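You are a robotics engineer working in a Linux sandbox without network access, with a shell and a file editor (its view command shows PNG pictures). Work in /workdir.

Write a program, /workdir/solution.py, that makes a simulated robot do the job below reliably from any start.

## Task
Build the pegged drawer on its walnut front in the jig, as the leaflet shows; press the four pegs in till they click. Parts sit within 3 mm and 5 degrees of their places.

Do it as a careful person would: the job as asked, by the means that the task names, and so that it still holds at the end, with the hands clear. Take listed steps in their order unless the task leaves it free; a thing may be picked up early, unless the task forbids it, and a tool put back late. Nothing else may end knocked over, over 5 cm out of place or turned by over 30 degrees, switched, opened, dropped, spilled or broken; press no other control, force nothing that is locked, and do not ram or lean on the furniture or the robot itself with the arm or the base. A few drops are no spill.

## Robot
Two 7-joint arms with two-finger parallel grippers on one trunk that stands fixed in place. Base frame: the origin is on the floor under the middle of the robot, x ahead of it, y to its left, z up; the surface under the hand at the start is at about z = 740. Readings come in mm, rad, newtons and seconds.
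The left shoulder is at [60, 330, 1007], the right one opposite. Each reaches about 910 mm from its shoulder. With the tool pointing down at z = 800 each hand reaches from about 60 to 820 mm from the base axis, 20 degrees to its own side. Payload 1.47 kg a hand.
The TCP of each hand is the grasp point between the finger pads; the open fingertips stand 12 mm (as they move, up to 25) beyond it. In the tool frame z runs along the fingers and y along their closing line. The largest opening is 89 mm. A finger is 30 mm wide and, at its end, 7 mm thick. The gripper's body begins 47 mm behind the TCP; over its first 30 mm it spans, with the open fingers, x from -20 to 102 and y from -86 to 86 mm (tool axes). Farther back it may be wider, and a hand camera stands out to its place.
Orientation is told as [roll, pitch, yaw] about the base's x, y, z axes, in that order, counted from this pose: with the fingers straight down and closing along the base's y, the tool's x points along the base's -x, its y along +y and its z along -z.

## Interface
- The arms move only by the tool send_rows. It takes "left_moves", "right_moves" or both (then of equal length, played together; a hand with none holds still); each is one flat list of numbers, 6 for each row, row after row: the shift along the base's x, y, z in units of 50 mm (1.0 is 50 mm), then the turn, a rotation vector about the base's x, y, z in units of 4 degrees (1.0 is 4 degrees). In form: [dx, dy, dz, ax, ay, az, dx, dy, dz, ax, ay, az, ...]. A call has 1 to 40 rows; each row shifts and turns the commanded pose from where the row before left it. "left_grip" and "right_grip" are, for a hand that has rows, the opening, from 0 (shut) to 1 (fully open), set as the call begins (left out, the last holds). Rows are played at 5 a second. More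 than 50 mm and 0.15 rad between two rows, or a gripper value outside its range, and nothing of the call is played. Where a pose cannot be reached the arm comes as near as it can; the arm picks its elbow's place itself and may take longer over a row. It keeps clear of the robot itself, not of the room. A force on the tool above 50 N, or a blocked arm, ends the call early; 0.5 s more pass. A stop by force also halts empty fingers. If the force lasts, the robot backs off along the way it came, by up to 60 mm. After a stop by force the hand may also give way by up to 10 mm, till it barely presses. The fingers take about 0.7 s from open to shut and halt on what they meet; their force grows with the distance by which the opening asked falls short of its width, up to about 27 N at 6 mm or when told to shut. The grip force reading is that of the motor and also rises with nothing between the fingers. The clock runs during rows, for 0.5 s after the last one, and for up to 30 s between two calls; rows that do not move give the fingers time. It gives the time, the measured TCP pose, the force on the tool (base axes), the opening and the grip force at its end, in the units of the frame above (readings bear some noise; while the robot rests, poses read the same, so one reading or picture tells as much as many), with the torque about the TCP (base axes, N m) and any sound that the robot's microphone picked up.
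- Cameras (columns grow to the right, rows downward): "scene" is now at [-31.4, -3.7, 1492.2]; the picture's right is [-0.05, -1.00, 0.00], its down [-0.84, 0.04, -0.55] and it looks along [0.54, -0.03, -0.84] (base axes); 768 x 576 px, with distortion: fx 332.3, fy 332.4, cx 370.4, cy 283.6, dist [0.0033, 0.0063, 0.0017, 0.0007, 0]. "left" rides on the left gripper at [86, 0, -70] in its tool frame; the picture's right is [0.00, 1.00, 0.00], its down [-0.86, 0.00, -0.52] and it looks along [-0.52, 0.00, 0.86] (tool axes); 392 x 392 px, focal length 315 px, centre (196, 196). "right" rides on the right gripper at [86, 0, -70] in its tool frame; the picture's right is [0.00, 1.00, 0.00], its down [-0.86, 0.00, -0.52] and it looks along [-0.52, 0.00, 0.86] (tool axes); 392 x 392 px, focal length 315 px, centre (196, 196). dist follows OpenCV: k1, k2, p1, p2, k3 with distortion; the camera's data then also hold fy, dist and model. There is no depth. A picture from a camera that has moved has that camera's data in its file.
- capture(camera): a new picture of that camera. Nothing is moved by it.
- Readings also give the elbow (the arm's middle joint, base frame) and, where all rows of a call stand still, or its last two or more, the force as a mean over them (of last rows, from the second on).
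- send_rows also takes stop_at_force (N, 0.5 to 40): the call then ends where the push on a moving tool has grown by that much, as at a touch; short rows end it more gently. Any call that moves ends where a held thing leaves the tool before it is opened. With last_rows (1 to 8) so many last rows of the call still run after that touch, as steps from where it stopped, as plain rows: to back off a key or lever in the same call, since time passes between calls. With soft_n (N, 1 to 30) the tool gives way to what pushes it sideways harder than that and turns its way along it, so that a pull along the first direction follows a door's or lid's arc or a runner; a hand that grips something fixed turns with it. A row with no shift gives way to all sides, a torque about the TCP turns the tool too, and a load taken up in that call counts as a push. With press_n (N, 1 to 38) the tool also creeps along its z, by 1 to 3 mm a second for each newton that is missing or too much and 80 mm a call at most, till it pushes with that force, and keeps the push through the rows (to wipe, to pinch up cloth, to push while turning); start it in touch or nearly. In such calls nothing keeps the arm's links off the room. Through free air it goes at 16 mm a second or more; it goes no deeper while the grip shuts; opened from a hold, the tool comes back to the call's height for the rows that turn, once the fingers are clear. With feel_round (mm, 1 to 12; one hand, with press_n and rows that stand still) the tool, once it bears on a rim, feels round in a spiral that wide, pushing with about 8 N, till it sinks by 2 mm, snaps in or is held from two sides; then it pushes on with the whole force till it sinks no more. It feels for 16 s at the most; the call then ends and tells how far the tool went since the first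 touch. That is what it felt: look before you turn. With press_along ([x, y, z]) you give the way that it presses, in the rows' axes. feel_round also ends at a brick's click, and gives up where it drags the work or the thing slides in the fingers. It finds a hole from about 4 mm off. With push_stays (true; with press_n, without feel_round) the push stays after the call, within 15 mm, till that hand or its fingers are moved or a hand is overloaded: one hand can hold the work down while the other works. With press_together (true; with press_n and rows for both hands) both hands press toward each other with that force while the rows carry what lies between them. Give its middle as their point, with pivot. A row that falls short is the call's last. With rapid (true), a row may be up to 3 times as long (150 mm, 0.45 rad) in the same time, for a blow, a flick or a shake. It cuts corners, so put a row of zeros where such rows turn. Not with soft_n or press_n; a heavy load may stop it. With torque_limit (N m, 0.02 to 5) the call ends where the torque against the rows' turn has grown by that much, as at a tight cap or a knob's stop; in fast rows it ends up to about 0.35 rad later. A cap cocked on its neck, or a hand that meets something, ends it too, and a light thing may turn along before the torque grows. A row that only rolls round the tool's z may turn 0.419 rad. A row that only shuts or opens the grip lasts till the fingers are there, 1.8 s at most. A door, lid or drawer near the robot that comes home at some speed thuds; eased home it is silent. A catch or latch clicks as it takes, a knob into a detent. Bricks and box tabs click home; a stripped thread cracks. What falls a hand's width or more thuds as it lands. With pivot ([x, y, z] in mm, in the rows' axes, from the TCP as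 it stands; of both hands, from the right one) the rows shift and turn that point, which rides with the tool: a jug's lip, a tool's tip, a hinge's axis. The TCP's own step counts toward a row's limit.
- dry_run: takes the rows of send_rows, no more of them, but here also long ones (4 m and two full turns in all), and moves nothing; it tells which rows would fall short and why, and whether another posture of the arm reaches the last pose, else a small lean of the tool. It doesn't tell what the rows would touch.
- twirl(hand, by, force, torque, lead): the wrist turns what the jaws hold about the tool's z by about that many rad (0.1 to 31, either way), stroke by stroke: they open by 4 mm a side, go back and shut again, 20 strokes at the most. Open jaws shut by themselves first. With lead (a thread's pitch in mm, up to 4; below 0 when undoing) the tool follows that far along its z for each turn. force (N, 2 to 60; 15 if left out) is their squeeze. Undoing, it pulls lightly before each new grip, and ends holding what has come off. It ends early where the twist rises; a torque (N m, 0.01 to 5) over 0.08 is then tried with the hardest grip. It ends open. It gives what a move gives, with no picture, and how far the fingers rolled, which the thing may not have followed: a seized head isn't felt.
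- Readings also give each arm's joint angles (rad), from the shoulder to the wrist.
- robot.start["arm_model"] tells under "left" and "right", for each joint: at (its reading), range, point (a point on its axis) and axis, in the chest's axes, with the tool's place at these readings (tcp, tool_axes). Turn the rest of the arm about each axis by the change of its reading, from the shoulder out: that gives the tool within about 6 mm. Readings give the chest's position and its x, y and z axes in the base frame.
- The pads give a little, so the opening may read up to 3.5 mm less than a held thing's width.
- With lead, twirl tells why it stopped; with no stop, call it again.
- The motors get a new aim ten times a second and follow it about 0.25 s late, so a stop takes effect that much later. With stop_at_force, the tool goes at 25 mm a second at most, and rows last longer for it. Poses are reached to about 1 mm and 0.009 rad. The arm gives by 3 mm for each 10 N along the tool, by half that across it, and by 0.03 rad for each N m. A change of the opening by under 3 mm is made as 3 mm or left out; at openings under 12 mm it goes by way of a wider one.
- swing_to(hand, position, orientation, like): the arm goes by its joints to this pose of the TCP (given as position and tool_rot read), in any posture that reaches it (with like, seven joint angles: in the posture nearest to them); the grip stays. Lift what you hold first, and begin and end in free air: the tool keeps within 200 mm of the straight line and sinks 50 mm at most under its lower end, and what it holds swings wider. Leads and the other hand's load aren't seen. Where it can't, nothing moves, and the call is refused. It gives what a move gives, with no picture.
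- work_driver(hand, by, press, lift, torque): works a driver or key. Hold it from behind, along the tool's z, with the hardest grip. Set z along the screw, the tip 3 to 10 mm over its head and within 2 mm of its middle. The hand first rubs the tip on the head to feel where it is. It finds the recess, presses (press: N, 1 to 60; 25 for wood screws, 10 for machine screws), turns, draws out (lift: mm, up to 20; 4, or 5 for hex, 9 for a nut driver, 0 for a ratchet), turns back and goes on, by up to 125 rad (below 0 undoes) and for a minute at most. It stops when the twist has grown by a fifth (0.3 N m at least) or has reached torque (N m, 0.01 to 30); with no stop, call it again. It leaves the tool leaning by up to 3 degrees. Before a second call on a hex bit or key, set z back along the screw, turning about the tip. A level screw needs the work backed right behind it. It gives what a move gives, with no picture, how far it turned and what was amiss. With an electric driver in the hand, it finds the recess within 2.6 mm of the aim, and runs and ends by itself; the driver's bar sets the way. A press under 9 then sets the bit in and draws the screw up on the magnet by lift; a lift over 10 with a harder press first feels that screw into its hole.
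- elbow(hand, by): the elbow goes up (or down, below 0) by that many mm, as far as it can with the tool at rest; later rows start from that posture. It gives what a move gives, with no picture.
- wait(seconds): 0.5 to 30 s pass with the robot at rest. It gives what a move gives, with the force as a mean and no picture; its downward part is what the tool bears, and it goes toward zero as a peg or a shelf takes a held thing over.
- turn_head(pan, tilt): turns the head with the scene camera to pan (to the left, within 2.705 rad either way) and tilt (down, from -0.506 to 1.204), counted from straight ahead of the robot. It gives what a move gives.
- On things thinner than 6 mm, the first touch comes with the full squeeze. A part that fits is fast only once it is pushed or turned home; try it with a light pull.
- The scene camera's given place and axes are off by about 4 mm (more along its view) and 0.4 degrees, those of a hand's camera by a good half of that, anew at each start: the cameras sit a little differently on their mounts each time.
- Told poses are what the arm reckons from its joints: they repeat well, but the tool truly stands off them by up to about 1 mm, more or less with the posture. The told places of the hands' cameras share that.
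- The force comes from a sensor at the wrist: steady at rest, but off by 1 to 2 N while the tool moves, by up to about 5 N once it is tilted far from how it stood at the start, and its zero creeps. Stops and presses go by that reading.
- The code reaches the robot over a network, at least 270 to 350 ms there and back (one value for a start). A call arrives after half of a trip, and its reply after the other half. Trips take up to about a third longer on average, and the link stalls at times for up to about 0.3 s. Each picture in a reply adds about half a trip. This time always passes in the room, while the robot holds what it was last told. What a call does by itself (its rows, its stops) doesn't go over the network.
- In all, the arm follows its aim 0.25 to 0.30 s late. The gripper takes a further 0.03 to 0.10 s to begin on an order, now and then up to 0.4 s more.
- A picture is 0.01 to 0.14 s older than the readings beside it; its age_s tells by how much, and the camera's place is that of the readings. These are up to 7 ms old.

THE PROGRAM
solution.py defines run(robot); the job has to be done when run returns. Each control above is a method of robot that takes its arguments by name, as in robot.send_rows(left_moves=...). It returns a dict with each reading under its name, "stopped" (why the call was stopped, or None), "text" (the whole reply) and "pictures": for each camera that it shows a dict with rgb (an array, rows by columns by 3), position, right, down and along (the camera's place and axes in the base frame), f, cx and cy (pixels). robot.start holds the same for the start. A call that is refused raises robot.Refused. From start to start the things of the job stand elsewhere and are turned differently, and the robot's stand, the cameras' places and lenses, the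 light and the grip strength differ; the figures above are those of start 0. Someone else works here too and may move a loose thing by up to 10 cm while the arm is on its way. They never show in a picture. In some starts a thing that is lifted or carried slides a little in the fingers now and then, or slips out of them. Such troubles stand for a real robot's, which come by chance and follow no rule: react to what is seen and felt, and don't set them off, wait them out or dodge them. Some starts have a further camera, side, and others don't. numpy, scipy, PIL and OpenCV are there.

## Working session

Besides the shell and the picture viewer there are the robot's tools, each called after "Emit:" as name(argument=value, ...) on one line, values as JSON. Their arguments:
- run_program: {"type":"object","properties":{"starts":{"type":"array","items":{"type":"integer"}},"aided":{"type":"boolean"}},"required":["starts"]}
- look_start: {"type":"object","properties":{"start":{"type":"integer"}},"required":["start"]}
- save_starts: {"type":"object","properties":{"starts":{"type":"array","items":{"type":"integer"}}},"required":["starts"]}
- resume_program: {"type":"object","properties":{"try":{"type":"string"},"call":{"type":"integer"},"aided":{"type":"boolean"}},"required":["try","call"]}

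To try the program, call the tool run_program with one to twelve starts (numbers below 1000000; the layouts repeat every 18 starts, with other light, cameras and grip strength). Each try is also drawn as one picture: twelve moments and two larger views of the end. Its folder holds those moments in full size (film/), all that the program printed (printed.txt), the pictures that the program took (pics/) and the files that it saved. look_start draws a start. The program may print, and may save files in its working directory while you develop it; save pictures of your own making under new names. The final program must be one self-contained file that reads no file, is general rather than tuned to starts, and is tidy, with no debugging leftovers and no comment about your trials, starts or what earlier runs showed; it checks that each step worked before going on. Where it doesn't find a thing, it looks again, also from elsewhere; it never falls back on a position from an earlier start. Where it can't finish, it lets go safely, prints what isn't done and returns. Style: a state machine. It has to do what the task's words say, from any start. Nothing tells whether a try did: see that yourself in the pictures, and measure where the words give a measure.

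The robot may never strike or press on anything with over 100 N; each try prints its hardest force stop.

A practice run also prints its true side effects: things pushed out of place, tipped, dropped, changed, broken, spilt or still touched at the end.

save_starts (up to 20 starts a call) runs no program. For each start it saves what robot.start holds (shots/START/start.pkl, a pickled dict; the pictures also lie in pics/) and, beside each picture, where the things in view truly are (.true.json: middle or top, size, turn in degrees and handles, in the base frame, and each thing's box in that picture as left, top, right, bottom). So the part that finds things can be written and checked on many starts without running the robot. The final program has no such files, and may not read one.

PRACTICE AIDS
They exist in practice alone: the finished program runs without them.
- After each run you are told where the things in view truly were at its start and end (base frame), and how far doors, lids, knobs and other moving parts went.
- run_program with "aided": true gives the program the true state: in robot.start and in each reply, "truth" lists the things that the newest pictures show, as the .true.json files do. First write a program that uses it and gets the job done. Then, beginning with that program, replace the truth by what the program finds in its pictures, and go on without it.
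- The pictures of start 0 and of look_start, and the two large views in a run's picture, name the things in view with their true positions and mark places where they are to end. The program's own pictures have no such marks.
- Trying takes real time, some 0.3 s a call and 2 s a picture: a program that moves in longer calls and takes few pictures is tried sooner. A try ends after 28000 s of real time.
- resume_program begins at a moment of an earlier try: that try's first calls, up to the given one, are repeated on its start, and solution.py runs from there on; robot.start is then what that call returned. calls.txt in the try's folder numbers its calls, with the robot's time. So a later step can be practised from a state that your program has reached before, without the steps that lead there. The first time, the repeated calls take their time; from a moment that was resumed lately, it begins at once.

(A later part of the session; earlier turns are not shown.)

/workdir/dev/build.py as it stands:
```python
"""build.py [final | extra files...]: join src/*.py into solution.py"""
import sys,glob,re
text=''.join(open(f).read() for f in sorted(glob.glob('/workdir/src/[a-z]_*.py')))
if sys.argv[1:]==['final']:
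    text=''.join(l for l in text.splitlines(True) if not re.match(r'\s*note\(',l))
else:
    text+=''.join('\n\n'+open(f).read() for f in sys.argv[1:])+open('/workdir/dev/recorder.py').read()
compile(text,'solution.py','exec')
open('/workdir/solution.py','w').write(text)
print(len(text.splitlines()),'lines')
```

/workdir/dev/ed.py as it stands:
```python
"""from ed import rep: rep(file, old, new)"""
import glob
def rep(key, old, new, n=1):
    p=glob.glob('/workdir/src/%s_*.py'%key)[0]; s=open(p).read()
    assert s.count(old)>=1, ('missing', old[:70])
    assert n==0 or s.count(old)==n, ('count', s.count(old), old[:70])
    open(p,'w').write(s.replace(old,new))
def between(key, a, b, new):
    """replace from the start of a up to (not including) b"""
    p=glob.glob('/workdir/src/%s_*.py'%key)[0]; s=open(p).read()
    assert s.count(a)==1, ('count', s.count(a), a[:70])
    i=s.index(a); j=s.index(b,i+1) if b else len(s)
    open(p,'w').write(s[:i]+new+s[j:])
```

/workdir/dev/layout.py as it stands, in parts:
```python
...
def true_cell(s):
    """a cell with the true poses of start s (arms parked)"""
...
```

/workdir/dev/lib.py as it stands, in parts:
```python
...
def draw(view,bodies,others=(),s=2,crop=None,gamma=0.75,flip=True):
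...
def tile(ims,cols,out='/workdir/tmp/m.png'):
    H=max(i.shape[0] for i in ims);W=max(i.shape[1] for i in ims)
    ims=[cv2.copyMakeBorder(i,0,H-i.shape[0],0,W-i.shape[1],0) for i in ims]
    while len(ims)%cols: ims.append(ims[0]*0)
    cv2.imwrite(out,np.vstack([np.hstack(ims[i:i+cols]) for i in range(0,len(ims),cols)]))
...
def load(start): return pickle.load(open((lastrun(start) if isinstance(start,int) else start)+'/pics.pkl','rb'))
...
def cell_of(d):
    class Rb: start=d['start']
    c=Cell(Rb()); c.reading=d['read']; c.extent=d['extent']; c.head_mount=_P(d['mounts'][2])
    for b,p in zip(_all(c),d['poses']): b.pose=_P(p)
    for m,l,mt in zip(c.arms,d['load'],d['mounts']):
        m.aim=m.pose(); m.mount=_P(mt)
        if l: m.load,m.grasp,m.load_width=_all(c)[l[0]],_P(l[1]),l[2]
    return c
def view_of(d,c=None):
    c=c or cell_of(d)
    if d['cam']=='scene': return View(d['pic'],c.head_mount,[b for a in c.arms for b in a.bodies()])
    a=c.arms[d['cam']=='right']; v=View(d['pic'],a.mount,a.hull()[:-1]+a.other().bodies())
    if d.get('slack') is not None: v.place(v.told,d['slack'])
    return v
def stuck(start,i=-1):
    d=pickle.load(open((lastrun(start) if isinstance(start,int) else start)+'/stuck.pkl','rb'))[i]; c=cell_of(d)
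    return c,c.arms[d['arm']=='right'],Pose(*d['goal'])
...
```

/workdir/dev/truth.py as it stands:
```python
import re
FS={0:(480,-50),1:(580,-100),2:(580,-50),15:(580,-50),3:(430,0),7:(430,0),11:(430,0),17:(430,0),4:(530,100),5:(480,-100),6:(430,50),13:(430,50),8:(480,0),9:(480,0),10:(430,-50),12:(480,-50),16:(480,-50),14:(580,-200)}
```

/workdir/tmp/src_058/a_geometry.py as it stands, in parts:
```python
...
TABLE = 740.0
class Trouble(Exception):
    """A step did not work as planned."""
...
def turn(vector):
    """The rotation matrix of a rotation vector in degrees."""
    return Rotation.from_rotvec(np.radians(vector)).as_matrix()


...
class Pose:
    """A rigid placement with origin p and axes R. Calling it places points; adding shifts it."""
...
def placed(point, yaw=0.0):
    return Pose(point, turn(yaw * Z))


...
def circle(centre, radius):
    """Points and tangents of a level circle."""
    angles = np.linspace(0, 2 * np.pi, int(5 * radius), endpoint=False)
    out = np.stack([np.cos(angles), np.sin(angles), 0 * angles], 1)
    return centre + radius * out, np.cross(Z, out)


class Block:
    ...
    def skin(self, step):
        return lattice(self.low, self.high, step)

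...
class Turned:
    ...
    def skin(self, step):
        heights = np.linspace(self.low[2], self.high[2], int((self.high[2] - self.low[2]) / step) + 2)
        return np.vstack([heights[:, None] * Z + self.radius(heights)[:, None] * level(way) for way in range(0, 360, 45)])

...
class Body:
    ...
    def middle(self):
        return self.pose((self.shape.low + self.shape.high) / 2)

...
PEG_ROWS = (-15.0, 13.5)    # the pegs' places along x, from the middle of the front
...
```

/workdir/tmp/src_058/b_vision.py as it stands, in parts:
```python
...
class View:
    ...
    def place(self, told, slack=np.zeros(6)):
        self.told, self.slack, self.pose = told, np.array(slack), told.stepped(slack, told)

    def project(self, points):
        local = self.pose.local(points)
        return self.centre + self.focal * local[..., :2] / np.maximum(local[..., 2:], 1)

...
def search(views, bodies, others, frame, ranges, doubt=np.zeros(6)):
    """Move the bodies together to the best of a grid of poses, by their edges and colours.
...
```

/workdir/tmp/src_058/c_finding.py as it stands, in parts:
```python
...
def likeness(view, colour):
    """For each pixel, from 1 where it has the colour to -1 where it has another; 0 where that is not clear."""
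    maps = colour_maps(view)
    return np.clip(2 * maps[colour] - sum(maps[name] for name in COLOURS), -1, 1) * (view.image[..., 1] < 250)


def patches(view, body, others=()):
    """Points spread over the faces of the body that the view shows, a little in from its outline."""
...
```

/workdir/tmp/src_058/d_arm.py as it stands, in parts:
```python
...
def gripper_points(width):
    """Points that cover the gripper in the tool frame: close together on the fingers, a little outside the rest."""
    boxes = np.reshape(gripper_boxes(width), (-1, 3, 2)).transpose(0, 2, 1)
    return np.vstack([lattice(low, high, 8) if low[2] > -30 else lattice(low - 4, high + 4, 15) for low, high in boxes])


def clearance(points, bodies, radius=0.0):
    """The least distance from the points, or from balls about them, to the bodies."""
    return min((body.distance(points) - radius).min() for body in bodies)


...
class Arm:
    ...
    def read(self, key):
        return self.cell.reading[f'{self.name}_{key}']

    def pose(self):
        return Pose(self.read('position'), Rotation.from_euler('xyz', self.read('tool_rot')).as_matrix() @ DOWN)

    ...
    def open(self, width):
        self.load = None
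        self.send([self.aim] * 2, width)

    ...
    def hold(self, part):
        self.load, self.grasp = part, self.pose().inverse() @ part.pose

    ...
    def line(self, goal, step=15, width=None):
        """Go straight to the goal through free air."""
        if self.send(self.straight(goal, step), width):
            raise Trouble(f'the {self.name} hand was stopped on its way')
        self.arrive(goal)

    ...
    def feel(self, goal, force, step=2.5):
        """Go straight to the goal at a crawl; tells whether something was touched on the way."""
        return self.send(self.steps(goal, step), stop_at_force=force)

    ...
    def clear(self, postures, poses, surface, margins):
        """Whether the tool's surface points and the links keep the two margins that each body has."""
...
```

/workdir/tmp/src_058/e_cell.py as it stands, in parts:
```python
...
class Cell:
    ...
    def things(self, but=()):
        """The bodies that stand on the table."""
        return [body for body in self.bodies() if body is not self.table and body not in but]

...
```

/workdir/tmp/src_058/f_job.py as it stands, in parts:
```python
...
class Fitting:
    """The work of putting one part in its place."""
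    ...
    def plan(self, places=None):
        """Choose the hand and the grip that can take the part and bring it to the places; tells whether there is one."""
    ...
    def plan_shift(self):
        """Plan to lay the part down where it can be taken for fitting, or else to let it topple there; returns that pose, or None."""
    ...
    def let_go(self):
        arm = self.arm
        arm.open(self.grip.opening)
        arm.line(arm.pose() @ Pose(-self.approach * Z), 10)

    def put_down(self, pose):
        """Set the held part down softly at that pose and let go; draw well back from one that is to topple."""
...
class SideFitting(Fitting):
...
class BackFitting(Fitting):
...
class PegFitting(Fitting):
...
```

```bash
cd /workdir && cat dev/lib.py | head -80; cat tmp/t_sh.py | head -60; cat dev/log.sh
```

```text
import sys,pickle,glob,json,os
exec(''.join(open(f).read() for f in sorted(glob.glob('/workdir/src/[a-z]_*.py'))))
np.set_printoptions(precision=2,suppress=True,linewidth=170)
def tool_of(read,h): return Pose(read[h+'_position'],Rotation.from_euler('xyz',read[h+'_tool_rot']).as_matrix()@np.diag([-1.,1,-1]))
def mkview(d,mount=None):
    scr=[]
    for h in('left','right'):
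        bx=gripper_boxes(d['read'][h+'_width'])
        scr+=[Body('g',Block(b),tool_of(d['read'],h)) for b in (bx[:-1] if h==d['cam'] else bx)]
    return View(d['pic'],mount,scr)
def draw(view,bodies,others=(),s=2,crop=None,gamma=0.75,flip=True):
    im=(255*(view.image[:,:,::-1]/255)**gamma).astype(np.uint8)
    im=cv2.resize(im,None,fx=s,fy=s,interpolation=cv2.INTER_CUBIC)
    for b in bodies:
        P,T=outline(view,b,list(bodies)+list(others))
        if not len(P): continue
        n,o,c=edge_offsets(view,P,T,1.5)
        for q,oo in zip(view.project(P),o):
            col=(255,0,0) if np.isnan(oo) else (0,255,0) if abs(oo)<0.5 else (0,0,255)
            cv2.circle(im,tuple(np.round(((q+0.5)*s-0.5)*16).astype(int)),10,col,-1,cv2.LINE_AA,4)
    if crop is not None:
        c,h=crop; c=(view.project(c)*s).astype(int); im=cv2.getRectSubPix(im,(2*h,2*h),tuple(map(float,c)))
    return im[::-1,::-1].copy() if flip and view.size[0]==392 else im
def tile(ims,cols,out='/workdir/tmp/m.png'):
    H=max(i.shape[0] for i in ims);W=max(i.shape[1] for i in ims)
    ims=[cv2.copyMakeBorder(i,0,H-i.shape[0],0,W-i.shape[1],0) for i in ims]
    while len(ims)%cols: ims.append(ims[0]*0)
    cv2.imwrite(out,np.vstack([np.hstack(ims[i:i+cols]) for i in range(0,len(ims),cols)]))
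def show(p): return np.r_[p.p,turn_of(p.R)]
def edge_stats(views,body,others=(),minn=12):
    """mean offset of each straight edge, as mm along the two axes across it (least squares over the views)"""
    acc={}
    for view in views:
        P,T=outline(view,body,others)
        if not len(P): continue
        n,o,c=edge_offsets(view,P,T,2)
        L=body.pose.local(P); Tl=T@body.pose.R
        pull=np.stack([((view.project(P+0.5*a)-view.project(P-0.5*a))*n).sum(1) for a in body.pose.R.T],1)
        for l,t,oo,g in zip(L,Tl,o,pull):
            k=np.argmax(abs(t))
            if abs(t[k])<0.9999 or np.isnan(oo): continue
            key=('xyz'[k],)+tuple(float(round(l[j],1)) for j in range(3) if j!=k)
            acc.setdefault(key,[]).append((np.delete(g,k),oo))
    for key,v in sorted(acc.items()):
        if len(v)<minn: continue
        A=np.array([a for a,_ in v]);b=np.array([a for _,a in v]); w=np.ones(len(b))
        for _ in range(4):
            x=np.linalg.solve(A.T*w@A+np.eye(2)*0.05*len(b),A.T*w@b); w=1/(1+((b-A@x)/0.4)**2)
        print(key,len(v),x,'rms %.2f'%np.median(abs(b-A@x)))
def note(*a):
    if a[0]=='mask': a[1].mask=a[2]
SH={'front':FRONT,'left side':SIDES[1],'right side':SIDES[-1],'back':BACK,'bottom':BOTTOM,'peg':PEG,'side stand':SIDE_STAND,'bottom stand':BOTTOM_STAND,'rack':RACK,'leaflet':LEAFLET}
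def lastrun(start): return sorted(glob.glob('/workdir/runs/*_start%d'%start))[-1]
def load(start): return pickle.load(open((lastrun(start) if isinstance(start,int) else start)+'/pics.pkl','rb'))
def _all(c): return [c.front, c.side_stand, c.bottom_stand, c.rack, c.leaflet, *c.parts()]
def _P(x): return x and Pose(*x)
def cell_of(d):
    class Rb: start=d['start']
    c=Cell(Rb()); c.reading=d['read']; c.extent=d['extent']; c.head_mount=_P(d['mounts'][2])
    for b,p in zip(_all(c),d['poses']): b.pose=_P(p)
    for m,l,mt in zip(c.arms,d['load'],d['mounts']):
        m.aim=m.pose(); m.mount=_P(mt)
        if l: m.load,m.grasp,m.load_width=_all(c)[l[0]],_P(l[1]),l[2]
    return c
def view_of(d,c=None):
    c=c or cell_of(d)
    if d['cam']=='scene': return View(d['pic'],c.head_mount,[b for a in c.arms for b in a.bodies()])
    a=c.arms[d['cam']=='right']; v=View(d['pic'],a.mount,a.hull()[:-1]+a.other().bodies())
    if d.get('slack') is not None: v.place(v.told,d['slack'])
    return v
def stuck(start,i=-1):
    d=pickle.load(open((lastrun(start) if isinstance(start,int) else start)+'/stuck.pkl','rb'))[i]; c=cell_of(d)
    return c,c.arms[d['arm']=='right'],Pose(*d['goal'])
def why(arm,poses,surface=None):
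    q=arm.joints(); obs=arm.obstacles(); surface=arm.surface() if surface is None else surface
    for p in poses:
        q=arm.chain.solve(p,q)
        if q is None: print(p.p,'no ik',arm.chain.spare(p)); return
        ce,ra=arm.chain.links(q)
        print(p.p,q,min((round((b.distance(p(surface))).min(),1),b.name) for b in obs),min((round((b.distance(ce)-ra).min(),1),b.name) for b in obs))
import re,glob,collections,numpy as np
D=collections.defaultdict(list)
for f in glob.glob('/workdir/runs/032_start*/log.txt'):
    for l in open(f):
        m=re.match(r'measure (left side|right side|back|peg|bottom) \[.*?\] ([\d.]+) (\d+)',l)
        if m: D[m[1].split()[-1]].append((float(m[2]),int(m[3])))
for k,v in D.items():
    v=np.array(v); print(k,len(v),'share',np.percentile(v[:,0],(0,2,10,50,90)),'count',np.percentile(v[:,1],(0,10,50)))
#!/bin/bash
# log.sh start [all|pattern]: the last log of that start
d=$(ls -d /workdir/runs/*_start$1 | tail -1); echo $d
if [ -z "$2" ]; then grep -v "^  " $d/log.txt; else grep -E "$2" $d/log.txt; fi | cut -c1-${W:-200} | sed 's/  */ /g; s/\[ /[/g'
```

```bash
cd /workdir && (timeout 280 python3 tmp/t_plan.py $(seq 2000 2017) > tmp/p_old.txt 2>&1 &) ; sleep 3; python3 - <<'E'
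import sys; sys.path.insert(0,'dev')
from ed import rep
rep('f', """            tool = part.pose @ grip.pose
            poses = [tool @ Pose(-share""", """            tool = part.pose @ grip.pose
            if clearance(tool(gripper_points(grip.thickness - 3) - 3 * Z), screens) < 1:
                continue    # the shutting fingers would meet something else
            poses = [tool @ Pose(-share""")
rep('f', """        arm.hold(part)
        arm.line(tool + self.lift * Z, 8)
""", """        arm.hold(part)
        if arm.feel(tool + 15 * Z, 25):
            self.tried[-1][-1] = np.inf
            self.let_go()
            raise Trouble(f'the {part.name} does not come up')
        arm.line(tool + self.lift * Z, 8)
""")
rep('f', """    def push(self, forces):
""", """    def give_up(self):
        \"\"\"Put the held part back or, failing that, on what is right below it.\"\"\"
        try:
            self.put_down(self.origin)
        except Trouble:
            if self.arm.load:
                self.arm.feel(self.arm.aim + (TABLE - 2 - self.part.skin()[:, 2].min()) * Z, 4, 4)
                self.let_go()

    def push(self, forces):
""")
rep('g', """        \"\"\"Lift the hand clear. A held part is tried again, or now and then put back to be gripped anew.\"\"\"
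""", """        \"\"\"Lift the hand clear, letting go of what is stuck. A held part is tried again, or now and then put back to be gripped anew.\"\"\"
""")
rep('g', """        if arm and arm.pose().p[2] < 1000:
            arm.feel(arm.aim + 20 * Z, 10, 4)
""", """        if arm and arm.pose().p[2] < 1000 and arm.feel(arm.aim + 20 * Z, 10, 4) and arm.load:
            fitting.let_go()
""")
rep('g', """                    self.fitting.put_down(self.fitting.origin)
""", """                    self.fitting.give_up()
""")
E
timeout 280 python3 tmp/t_plan.py $(seq 2000 2017) > tmp/p_new.txt 2>&1; sleep 5; diff <(sed 's/ [0-9]*s$//' tmp/p_old.txt) <(sed 's/ [0-9]*s$//' tmp/p_new.txt); wc -l tmp/p_old.txt tmp/p_new.txt; head -5 tmp/p_new.txt; cat dev/layout.py | head -40
```

```text
10c10
< 2009 l 0/0 | l 0/0 | r 7/7 | l 0/0 | l 0/0 | l 0/0 | SHIFT(l 0/0) r 40/44 | r 0/0
---
> 2009 l 0/0 | l 0/0 | r 7/7 | l 0/0 | l 0/0 | l 0/0 | SHIFT(r 0/0) r 40/44 | r 0/0
  18 tmp/p_old.txt
  18 tmp/p_new.txt
  36 total
2000 l 20/20 | l 0/0 | r 0/0 | l 15/15 | l 0/0 | l 15/15 | l 40/44 | r 22/22 7s
2001 l 0/0 | l 0/0 | r 7/7 | l 0/0 | l 0/0 | l 0/0 | l 0/0 | r 0/0 7s
2002 l 0/0 | l 0/0 | r 0/0 | l 0/0 | l 0/0 | l 0/0 | l 40/44 | r 22/22 8s
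2003 l 10/10 | l 0/0 | r 0/0 | r 0/0 | l 0/0 | l 15/15 | l 0/0 | r 0/0 9s
2004 l 0/0 | l 0/0 | l 0/0 | l 0/0 | l 0/0 | l 0/0 | SHIFT(l 0/0) l 30/54 | r 0/0 8s
exec(open('/workdir/dev/truth.py').read())
def true_cell(s):
    """a cell with the true poses of start s (arms parked)"""
    class Rb: start=pickle.load(open(f'/workdir/shots/{s}/start.pkl','rb'))
    c=Cell(Rb()); F=np.array([*FS[s%18],740.])
    T=[t for f in glob.glob(f'/workdir/shots/{s}/pics/*.true.json') for t in json.load(open(f))['things']]
    g=lambda n:[t for t in T if n in t['name']]
    c.front.pose=Pose(F+30*Z); c.side_stand.pose=Pose(F+(35,280,0)); c.rack.pose=Pose(F+(-100,280,0)); c.bottom_stand.pose=Pose(F+(48,-310,0))
    c.bottom.pose=c.bottom_stand.pose@BOTTOM_SLOT
    for w in (1,-1): c.sides[w].pose=c.side_stand.pose@SIDE_SLOTS[w]
    c.extent=np.array([[F[0]-230,-600],[900,600.]])
    if g('leaf'): l=g('leaf')[0]; c.leaflet.pose=placed(placed(l['centre'],l['yaw']+90)((-96,0,0))*(1,1,0)+740*Z,l['yaw']+90)@LEAFLET_LEAN
    if g('back'): b=g('back')[0]; c.back.pose=placed([*b['centre'][:2],755],b['yaw']+90)
    return c,[t for t in g('peg') if t['tilt']>20][:1]
```

```bash
cd /workdir && cat > tmp/t_rackend.py <<'E'
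exec(open('/workdir/dev/lib.py').read()); exec(open('/workdir/dev/layout.py').read())
import time
rng=np.random.default_rng(1)
s=[k for k in range(2000,2018) if k%18==191%18][0]
c,_=true_cell(s)
fs=[SideFitting(c,-1),SideFitting(c,1),BackFitting(c)]+[PegFitting(c,p,w,r) for p,(r,w) in zip(c.pegs,itertools.product(PEG_ROWS,(-1,1)))]
for f in fs[:-1]: f.part.pose=f.place()
f=fs[-1]; print(c.rack.pose.p)
cases=[(326,195,2),(326,195,-10)]+[(330+rng.uniform(-8,8),280+w*(75.5+rng.uniform(7,22)),rng.uniform(-15,15)+180*rng.integers(2)) for w in (1,-1) for _ in range(7)]
for x,y,yaw in cases:
    f.part.pose=placed([x,y,740],yaw)@Pose((-19,0,3.8),turn(84*Y)); gap=clearance(f.part.skin(),[c.rack]); t0=time.time()
    if gap<0: continue
    how='direct' if f.plan() else 'shift' if f.plan_shift() else 'nudge'
    tool=f.part.pose@f.grip.pose
    print('%.0f %.0f %.0f gap %.1f'%(x,y,yaw,gap),how,*(() if how=='nudge' else (f.arm.name,f.grip.thickness,'closed clearance %.1f'%clearance(tool(gripper_points(f.grip.thickness)),[c.rack]))),'%.0fs'%(time.time()-t0),flush=True)
E
timeout 500 python3 tmp/t_rackend.py
cat > dev/x_nocheck.py <<'E'
_plan, _clearance = Fitting.plan, clearance
def _planning(self, places=None):
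    global clearance
    if self.setbacks: return _plan(self, places)
    import sys
    clearance = lambda p, b, r=0.0: 99 if sys._getframe(1).f_code.co_name == 'plan' else _clearance(p, b, r)
    try: return _plan(self, places)
    finally: clearance = _clearance
Fitting.plan = _planning
E
python3 dev/build.py dev/x_nocheck.py
```

```text
[330. 280. 740.]
326 195 2 gap 2.4 shift right 38.0 closed clearance 3.0 2s
326 195 -10 gap 2.8 shift right 38.0 closed clearance 1.7 2s
330 377 169 gap 14.3 shift left 38.0 closed clearance 4.7 3s
327 369 190 gap 4.2 shift left 38.0 closed clearance 1.8 2s
329 371 166 gap 7.4 shift left 38.0 closed clearance 1.5 2s
331 367 189 gap 3.1 shift left 38.0 closed clearance 6.1 2s
327 369 -11 gap 4.4 shift left 38.0 closed clearance 6.1 2s
325 366 8 gap 4.9 shift left 38.0 closed clearance 4.3 2s
326 370 194 gap 4.0 shift left 38.0 closed clearance 6.8 3s
334 189 173 gap 6.8 shift right 38.0 closed clearance 3.9 4s
325 183 0 gap 14.9 shift right 38.0 closed clearance 5.7 5s
332 186 3 gap 11.2 shift right 38.0 closed clearance 2.8 5s
337 197 181 gap 1.2 shift right 38.0 closed clearance 3.0 3s
323 188 11 gap 7.3 shift right 38.0 closed clearance 3.5 3s
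331 194 190 gap 4.1 shift right 38.0 closed clearance 3.0 3s
330 186 169 gap 9.0 shift right 38.0 closed clearance 1.9 3s
2540 lines
```

Emit:
run_program(starts=[191], aided=true)

```text
start 191: the program ran to its end; ended at 1117 s after 529 calls; force stops 0; side effects: none; picture: runs/062_start191/film.png
truly, at the start (base frame, mm): left maple side middle [465.0, 315.0, 832.0], turned -90.0 degrees; right maple side middle [465.0, 245.0, 831.0], turned -90.0 degrees; housed maple back middle [334.0, -284.0, 748.0], turned 27.0 degrees; sliding plywood bottom middle [478.0, -310.0, 835.0], turned -90.0 degrees; button peg middle [330.0, 334.0, 763.0], turned -90.0 degrees; button peg middle [330.0, 298.0, 763.0], turned -90.0 degrees; button peg middle [330.0, 262.0, 763.0], turned -90.0 degrees; button peg middle [326.0, 195.0, 745.0], turned 92.0 degrees; grooved drawer front middle [430.0, 0.0, 761.0], turned -90.0 degrees; leaflet middle [690.0, 44.0, 873.0], turned -100.0 degrees
truly, at the end (base frame, mm): left maple side middle [434.0, 108.0, 847.0], turned -90.0 degrees; right maple side middle [435.0, -107.0, 846.0], turned -90.0 degrees; housed maple back middle [427.0, 0.0, 925.0], turned -90.0 degrees; sliding plywood bottom middle [459.0, 1.0, 852.0], turned -90.0 degrees; button peg middle [414.0, 108.0, 923.0], turned -89.0 degrees; button peg middle [443.0, -107.0, 923.0], turned -90.0 degrees; button peg middle [415.0, -107.0, 923.0], turned -91.0 degrees; button peg middle [442.0, 108.0, 923.0], turned 160.0 degrees
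shift: the peg does not come up
shift: the peg is not where it was
The drawer is built.
cpu 166 s, 108 pictures, 322 moves
```

```bash
cd /workdir; grep -n "does not come up" -B7 -A40 runs/062_start191/log.txt | cut -c1-190 | sed 's/  */ /g; s/\[ /[/g' | head -90; grep -n "not where" -B8 -A14 runs/062_start191/log.txt | cut -c1-190 | sed 's/  */ /g; s/\[ /[/g' | head -40
```

```text
448-credible peg 0.68 85 1.00 0.00
449- send l t=761.8 p=[327. 198. 794.4] tilt=[-0.1 0. ] yaw=78.2 F=[-0.2, 0.8, 1.4] w=50.7 q=[0.2 -0.2 0.3 2.9 0.1 0.5 -1.4] 
450- send l t=764.1 p=[327.3 197.8 764.1] tilt=[-0.1 0. ] yaw=78.2 F=[-0.1, 0.7, 1.7] w=50.7 q=[0.2 -0.1 0.3 2.9 0.1 0.4 -1.4] 
451- send l t=766.0 p=[327.3 197.7 764.1] tilt=[-0.2 -0.2] yaw=78.4 F=[-2.8, 0.8, 6.4] w=41.6 q=[0.2 -0.1 0.3 2.9 0.1 0.4 -1.4] 
452- send l t=767.7 p=[327.4 197.7 764.2] tilt=[-0.2 -0.1] yaw=78.5 F=[-0.1, 0.0, 3.2] w=41.6 q=[0.2 -0.1 0.3 2.9 0.1 0.4 -1.4] stopped in row 4 (left hand): the force on the tool chan
453- send l t=769.6 p=[327.4 197.6 764.1] tilt=[-0.2 -0. ] yaw=78.6 F=[-0.1, 0.4, 1.4] w=51.2 q=[0.2 -0.1 0.3 2.9 0.1 0.4 -1.4] 
454- send l t=771.5 p=[327.4 197.6 794.2] tilt=[-0.3 -0.1] yaw=78.6 F=[0.0, 0.5, 1.3] w=51.2 q=[0.2 -0.2 0.3 2.9 0.1 0.5 -1.4] 
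455:TROUBLE the peg does not come up
456- send l t=773.4 p=[327. 197.9 814.4] tilt=[-0.3 -0.1] yaw=78.6 F=[0.2, 0.6, 1.3] w=51.2 q=[0.2 -0.3 0.2 2.8 0.1 0.6 -1.4] 
457- send l t=777.5 p=[329.2 279. 881.4] tilt=[-0.2 -0.4] yaw=20.3 F=[0.1, 0.5, 1.4] w=88.9 q=[0.3 -0.6 -0.1 2.8 -0.1 0.9 -2.5] 
458- pic 75 left t=778
459- send l t=780.9 p=[328.7 279.4 1070.1] tilt=[-0.3 -0.7] yaw=20.3 F=[0.1, 0.4, 1.3] w=88.9 q=[0.3 -0.7 -0.1 2.4 -0.1 1.5 -2.5] 
460- swing l t=784.9 p=[150.6 710.1 1107.5] tilt=[0.2 0.2] yaw=-99.9 F=[0.1, 0.5, 1.1] w=88.9 q=[-1.3 -0.3 -0. 1.9 -0. 1.5 0.1] 
461- pic 76 scene t=785
462-blob peg [333.97 196.89 740. ]
463- swing l t=789.9 p=[381.6 223.3 1070.4] tilt=[-14.8 26. ] yaw=39.9 F=[1.0, 0.4, 1.0] w=88.9 q=[0.1 -0.1 0. 1.9 0.3 1.8 -2.3] 
464- send l t=793.2 p=[381.2 224. 831.4] tilt=[-15.5 26. ] yaw=40.2 F=[0.7, 0.1, 1.4] w=88.9 q=[0.1 0.1 0. 2.3 0.3 1.1 -2.5] 
465- pic 77 left t=793
466-refit peg [308.93 200.85 743.45 -34.64 82.85 -63.15] 0.87 69
467-refit peg [308.94 200.87 743.47 -34.61 82.87 -63.19] 0.87 70
468-credible peg 0.87 70 1.00 0.00
469-refit peg [344.79 187.32 743.37 76.06 -72.93 -111.19] 0.59 54
470-refit peg [344.71 187.24 743.33 75.98 -73.09 -111.31] 0.54 54
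471-credible peg 0.54 54 0.93 0.05
472-lies peg [15]
473-lies [308.94 200.87 743.47 -34.61 82.87 -63.19]
474-plan peg right 9.73 [1.61 -22.53 20.93 29.42 117.89 106.16]
475-plan peg left 10.94 [-0.79 22.89 37.97 92.93 96.2 -47.35]
476-plan peg right 9.67 [1.61 -22.53 20.93 29.42 117.89 106.16]
477- swing r t=799.1 p=[322.9 114.4 1069.3] tilt=[-0.1 -0.1] yaw=-131.4 F=[0.4, -0.5, 0.5] w=88.9 q=[1. 0.1 0.1 1.6 -0. 1.4 0.2] 
478-makes way left
479- send l t=803.3 p=[381.4 294.8 1069.5] tilt=[-15.6 25.9] yaw=40.2 F=[0.8, 0.1, 1.6] w=88.9 q=[-0. -0.1 -0.1 1.9 0.2 1.9 -2.5] 
480- swing l t=807.3 p=[149.6 709.8 1107.8] tilt=[0.3 -0.2] yaw=-100.0 F=[-0.2, 0.8, 1.6] w=88.9 q=[-1.3 -0.3 -0. 1.9 -0. 1.5 0.1] 
481- send r t=810.9 p=[324. 183.4 795.2] tilt=[0.2 0.2] yaw=-106.8 F=[0.7, 0.0, 0.9] w=50.7 q=[1. 0.6 0.1 1.8 -0.1 0.8 -0.1] 
482- pic 78 right t=811
483-refit peg [309.74 200.37 743.48 -34.64 82.85 -63.15] 0.79 39
484-refit peg [309.77 200.33 743.47 -34.63 82.86 -63.17] 0.79 39
485-credible peg 0.79 39 0.56 0.37
486-TROUBLE the peg is not where it was
487- send r t=813.4 p=[324.2 183.7 815.8] tilt=[0.2 0.2] yaw=-106.8 F=[0.6, -0.3, 1.0] w=50.7 q=[1. 0.5 0.1 1.8 -0.1 0.8 -0.2] 
488- send r t=816.9 p=[324.7 183.3 1071.4] tilt=[0.3 0.3] yaw=-106.8 F=[0.8, -0.2, 1.0] w=50.7 q=[1. 0.4 0.1 1.3 -0. 1.5 -0.2] 
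489- swing r t=820.8 p=[149.3 -709.7 1107.1] tilt=[-0.1 -0. ] yaw=99.8 F=[0.8, -0.2, 1.0] w=50.7 q=[-1.3 -0.3 -0. 1.9 -0. 1.5 0.1] 
490- swing l t=825.3 p=[329.4 279.1 1069.8] tilt=[0. -0.1] yaw=20.0 F=[0.5, 0.7, 1.0] w=88.9 q=[0.2 -0.7 0. 2.3 0. 1.5 -2.6] 
491- send l t=828.2 p=[329.9 279.7 881. ] tilt=[0.1 0. ] yaw=20.1 F=[0.1, 0.1, 1.6] w=88.9 q=[0.2 -0.6 0. 2.8 0. 0.9 -2.6] 
492- pic 79 left t=828
493- send l t=831.7 p=[330.2 279.6 1070.8] tilt=[-0. 0.1] yaw=20.1 F=[0.3, 0.4, 1.5] w=88.9 q=[0.2 -0.7 0. 2.3 0. 1.5 -2.6] 
494- swing l t=835.7 p=[150.5 710.4 1107.5] tilt=[-0.2 -0.3] yaw=-99.9 F=[0.1, 0.7, 1.3] w=88.9 q=[-1.3 -0.3 -0. 1.9 -0. 1.5 0.1] 
495- pic 80 scene t=836
478-makes way left
479- send l t=803.3 p=[381.4 294.8 1069.5] tilt=[-15.6 25.9] yaw=40.2 F=[0.8, 0.1, 1.6] w=88.9 q=[-0. -0.1 -0.1 1.9 0.2 1.9 -2.5] 
480- swing l t=807.3 p=[149.6 709.8 1107.8] tilt=[0.3 -0.2] yaw=-100.0 F=[-0.2, 0.8, 1.6] w=88.9 q=[-1.3 -0.3 -0. 1.9 -0. 1.5 0.1] 
481- send r t=810.9 p=[324. 183.4 795.2] tilt=[0.2 0.2] yaw=-106.8 F=[0.7, 0.0, 0.9] w=50.7 q=[1. 0.6 0.1 1.8 -0.1 0.8 -0.1] 
482- pic 78 right t=811
483-refit peg [309.74 200.37 743.48 -34.64 82.85 -63.15] 0.79 39
484-refit peg [309.77 200.33 743.47 -34.63 82.86 -63.17] 0.79 39
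485-credible peg 0.79 39 0.56 0.37
486:TROUBLE the peg is not where it was
487- send r t=813.4 p=[324.2 183.7 815.8] tilt=[0.2 0.2] yaw=-106.8 F=[0.6, -0.3, 1.0] w=50.7 q=[1. 0.5 0.1 1.8 -0.1 0.8 -0.2] 
488- send r t=816.9 p=[324.7 183.3 1071.4] tilt=[0.3 0.3] yaw=-106.8 F=[0.8, -0.2, 1.0] w=50.7 q=[1. 0.4 0.1 1.3 -0. 1.5 -0.2] 
489- swing r t=820.8 p=[149.3 -709.7 1107.1] tilt=[-0.1 -0. ] yaw=99.8 F=[0.8, -0.2, 1.0] w=50.7 q=[-1.3 -0.3 -0. 1.9 -0. 1.5 0.1] 
490- swing l t=825.3 p=[329.4 279.1 1069.8] tilt=[0. -0.1] yaw=20.0 F=[0.5, 0.7, 1.0] w=88.9 q=[0.2 -0.7 0. 2.3 0. 1.5 -2.6] 
491- send l t=828.2 p=[329.9 279.7 881. ] tilt=[0.1 0. ] yaw=20.1 F=[0.1, 0.1, 1.6] w=88.9 q=[0.2 -0.6 0. 2.8 0. 0.9 -2.6] 
492- pic 79 left t=828
493- send l t=831.7 p=[330.2 279.6 1070.8] tilt=[-0. 0.1] yaw=20.1 F=[0.3, 0.4, 1.5] w=88.9 q=[0.2 -0.7 0. 2.3 0. 1.5 -2.6] 
494- swing l t=835.7 p=[150.5 710.4 1107.5] tilt=[-0.2 -0.3] yaw=-99.9 F=[0.1, 0.7, 1.3] w=88.9 q=[-1.3 -0.3 -0. 1.9 -0. 1.5 0.1] 
495- pic 80 scene t=836
496-blob peg [333.48 196.9 740. ]
497- swing l t=840.7 p=[381.3 222.7 1070.7] tilt=[-14.6 26. ] yaw=39.8 F=[0.8, 0.4, 1.5] w=88.9 q=[0.1 -0.1 0. 1.9 0.3 1.8 -2.3] 
498- send l t=843.9 p=[380.8 224.6 831.1] tilt=[-15.5 26.2] yaw=40.3 F=[0.8, 0.2, 1.4] w=88.9 q=[0.1 0.1 0. 2.3 0.3 1.2 -2.5] 
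499- pic 81 left t=844
500-refit peg [308.57 201.15 743.55 50.02 69.02 30.04] 0.82 68
```

```bash
cd /workdir && cat > tmp/t_78.py <<'E'
exec(open('/workdir/dev/lib.py').read())
P=load('/workdir/runs/062_start191'); d=P[78]; c=cell_of(d); v=view_of(d,c)
peg=[p for p in c.pegs if p.pose and p.pose.p[2]<760][0]
im=draw(v,[peg],c.things(),s=4,crop=(peg.middle(),280),flip=False)
lk=likeness(v,'walnut'); m=cv2.resize(np.uint8(127+127*lk),None,fx=4,fy=4,interpolation=cv2.INTER_NEAREST)
m=cv2.cvtColor(m,cv2.COLOR_GRAY2BGR)
for q in v.project(patches(v,peg,c.things())): cv2.circle(m,tuple(np.int32(q*4+2)),2,(0,0,255),-1)
m=cv2.getRectSubPix(m,(560,560),tuple(map(float,v.project(peg.middle())*4)))
tile([im,m],2)
E
python3 tmp/t_78.py; sed -n 505,530p runs/062_start191/log.txt | cut -c1-170 | sed 's/  */ /g; s/\[ /[/g'
python3 - <<'E'
import re
L=[l for l in open('/workdir/runs/062_start191/log.txt') if l.startswith('  send')]
g=lambda l:(l.split()[1],float(re.search(r'w=([\d.]+)',l)[1]),re.search(r'F=(\[.*?\])',l)[1],re.search(r'p=(\[.*?\])',l)[1])
for a,b,c in zip(L,L[1:],L[2:]):
    A,B,C=g(a),g(b),g(c)
    if A[0]==B[0]==C[0] and 8<A[1]-B[1]<25 and B[1]>2: print(B[1:],C[2:])
E
```

```text
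lies peg [12]
lies [308.59 201.16 743.59 50.03 69.02 30.03]
plan peg left 10.79 [-20.82 8.48 20.92 92.59 29.7 26.74]
plan peg left 10.89 [-2.21 22.67 38.03 89.45 98.59 -45.58]
plan peg left 10.65 [-20.82 8.48 20.92 92.59 29.7 26.74]
 send l t=849.5 p=[380.8 225.6 1069.6] tilt=[-15.4 25.8] yaw=40.4 F=[0.9, 0.2, 1.6] w=88.9 q=[0.1 -0.2 -0. 1.9 0.3 1.8 -2.3] 
 swing l t=855.2 p=[322.8 184.4 1070.2] tilt=[-0.2 -0.2] yaw=-107.5 F=[0.5, 0.5, 1.6] w=88.9 q=[0.5 -0.6 -0. 2.3 0. 1.5 1.8] 
 send l t=858.7 p=[322.9 183.8 794. ] tilt=[0.1 0.4] yaw=-107.5 F=[0.0, 0.6, 1.6] w=50.7 q=[0.5 -0.2 0. 2.8 0. 0.5 1.8] 
 pic 82 left t=859
refit peg [309.03 201.76 743.57 49.56 69.43 30.71] 0.72 32
refit peg [309.07 201.98 743.57 49.75 69.26 30.43] 0.77 31
credible peg 0.77 31 0.80 0.12
 send l t=860.4 p=[324.1 184.9 794.1] tilt=[0.1 0.4] yaw=-107.0 F=[0.1, 0.8, 1.9] w=50.7 q=[0.5 -0.2 0. 2.8 0. 0.5 1.8] 
 send l t=862.6 p=[324.1 184.8 764.3] tilt=[0.1 0.4] yaw=-107.0 F=[0.2, 0.5, 1.5] w=50.7 q=[0.5 -0.1 0. 2.8 0. 0.4 1.8] 
 send l t=864.3 p=[323.6 184.8 764.6] tilt=[0.1 0.3] yaw=-107.0 F=[0.1, 0.5, 1.4] w=38.5 q=[0.5 -0.1 0. 2.8 0. 0.4 1.8] 
 send l t=866.2 p=[323.9 184.6 779.9] tilt=[0.1 0.3] yaw=-107.0 F=[0.4, 0.6, 1.3] w=38.5 q=[0.5 -0.1 0. 2.8 0. 0.4 1.8] 
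 send l t=868.1 p=[324. 184.3 804.8] tilt=[0.1 0.3] yaw=-107.0 F=[0.1, 0.5, 1.6] w=38.5 q=[0.5 -0.2 0. 2.8 0. 0.6 1.8] 
 send l t=871.5 p=[235.1 69.3 804.4] tilt=[0.2 0.2] yaw=-107.5 F=[0.2, 0.8, 1.5] w=38.5 q=[0.7 -0.2 0.3 2.8 0.1 0.6 2.2] 
 send l t=876.0 p=[235.9 68.6 764.4] tilt=[0.2 0.2] yaw=-107.4 F=[-0.3, 0.9, 2.4] w=38.5 q=[0.7 -0. 0.3 2.8 0. 0.4 2.2] stopped in row 16 (left hand): the force
 send l t=877.5 p=[236. 68.5 764.4] tilt=[0.2 0.2] yaw=-107.4 F=[-0.2, 0.7, 1.6] w=51.2 q=[0.7 -0. 0.3 2.8 0. 0.4 2.2] 
 send l t=879.4 p=[235.3 68.8 794.6] tilt=[0.1 0.3] yaw=-107.4 F=[0.4, 1.0, 1.4] w=51.2 q=[0.7 -0.2 0.3 2.8 0.1 0.5 2.2] 
 send l t=883.5 p=[235. 69.1 1070.5] tilt=[0.2 0.2] yaw=-107.4 F=[0.4, 0.5, 1.4] w=51.2 q=[0.7 -0.6 0.2 2.3 0.1 1.5 2.1] 
 swing l t=889.9 p=[329.7 279. 1070.1] tilt=[0.1 0. ] yaw=20.0 F=[0.1, 0.6, 1.8] w=51.2 q=[0.2 -0.7 0. 2.3 0. 1.5 -2.6] 
 send l t=892.7 p=[329.4 279.3 880.9] tilt=[0.1 0. ] yaw=20.1 F=[0.2, 0.6, 1.6] w=88.9 q=[0.2 -0.6 0. 2.8 0. 0.9 -2.6] 
 pic 83 left t=893
 send l t=896.2 p=[329.9 279.3 1069.9] tilt=[0.1 0. ] yaw=20.1 F=[0.4, 0.9, 1.3] w=88.9 q=[0.2 -0.7 0. 2.3 -0. 1.5 -2.6] 
(88.9, '[0.4, -0.1, 0.4]', '[485.7  20.8 916.2]') ('[0.1, 0.2, -0.1]', '[432.3 -19.1 926.9]')
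(14.8, '[0.2, -0.2, 0.3]', '[465.6 245.8 890.4]') ('[0.4, 0.4, -0.5]', '[465.3 246.1 904.6]')
(36.1, '[0.5, -0.3, 0.8]', '[ 335.    94.2 1069. ]') ('[0.3, 0.7, 0.2]', '[ 342.5 -280.6  808.3]')
(57.7, '[-0.7, 0.1, 3.7]', '[ 335.7 -283.7  763.6]') ('[0.3, 0.7, -1.1]', '[ 335.5 -283.1  779.2]')
(13.3, '[0.5, 0.3, 1.3]', '[331.4 262.5 795.3]') ('[0.4, 0.2, 1.2]', '[331.5 262.5 810.5]')
(38.5, '[0.1, 0.5, 1.4]', '[323.6 184.8 764.6]') ('[0.4, 0.6, 1.3]', '[323.9 184.6 779.9]')
(12.5, '[-0.3, 0.6, 1.7]', '[255.3  73.5 770.1]') ('[-0.5, 0.7, 1.4]', '[254.7  73.5 784.9]')
```

View /workdir/tmp/m.png

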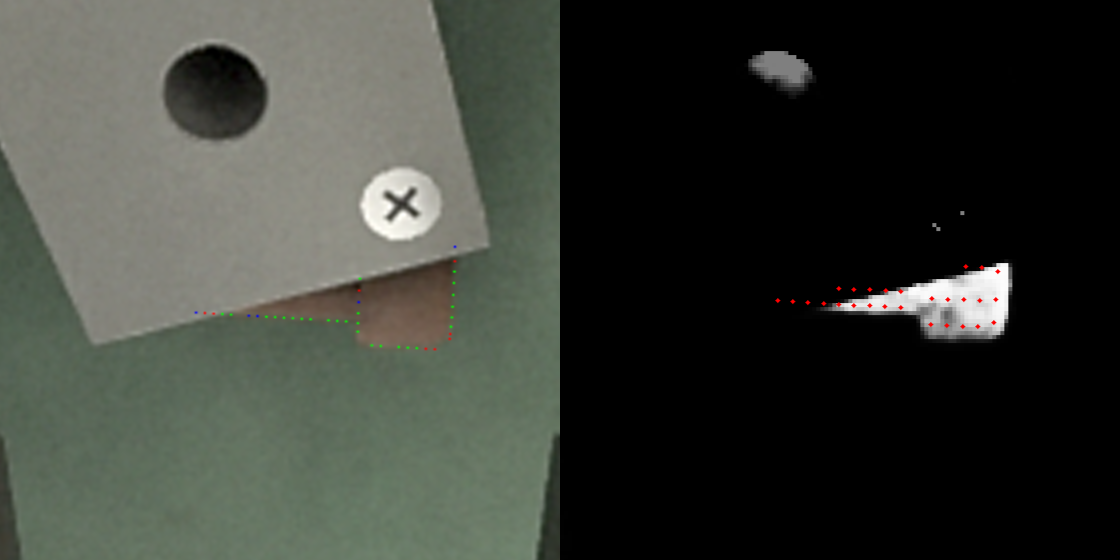

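```bash
cd /workdir && rm -rf tmp/src_063 && cp -r src tmp/src_063 && python3 dev/build.py final && python3 dev/lint.py && cp solution.py tmp/solution_final_063.py && diff tmp/solution_final_060.py solution.py
```

```text
2448 lines
unused def choose 2376
unused def check 2414
unused def recover 2421
unused def finish 2434
unused arg edges eye 158
unused arg edges place 507
unused arg cost pose 2218
longest 139 0
1025 def open(self, width):
2008 arm.open(self.grip.opening)
2358 print(f'{state.name.lower()}: {trouble}')
2441 print(f'finish: {trouble}')
2443 print(f'Not done: {", ".join(missing)}.' if missing else 'The drawer is built.')
1767a1768,1769
>             if clearance(tool(gripper_points(grip.thickness - 3) - 3 * Z), screens) < 1:
>                 continue    # the shutting fingers would meet something else
1967a1970,1973
>         if arm.feel(tool + 15 * Z, 25):
>             self.tried[-1][-1] = np.inf
>             self.let_go()
>             raise Trouble(f'the {part.name} does not come up')
2013a2020,2028
>     def give_up(self):
>         """Put the held part back or, failing that, on what is right below it."""
>         try:
>             self.put_down(self.origin)
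>         except Trouble:
>             if self.arm.load:
>                 self.arm.feel(self.arm.aim + (TABLE - 2 - self.part.skin()[:, 2].min()) * Z, 4, 4)
>                 self.let_go()
> 
2407c2422
<         """Lift the hand clear. A held part is tried again, or now and then put back to be gripped anew."""
---
>         """Lift the hand clear, letting go of what is stuck. A held part is tried again, or now and then put back to be gripped anew."""
2411,2412c2426,2427
<         if arm and arm.pose().p[2] < 1000:
<             arm.feel(arm.aim + 20 * Z, 10, 4)
---
>         if arm and arm.pose().p[2] < 1000 and arm.feel(arm.aim + 20 * Z, 10, 4) and arm.load:
>             fitting.let_go()
2423c2438
<                     self.fitting.put_down(self.fitting.origin)
---
>                     self.fitting.give_up()
```

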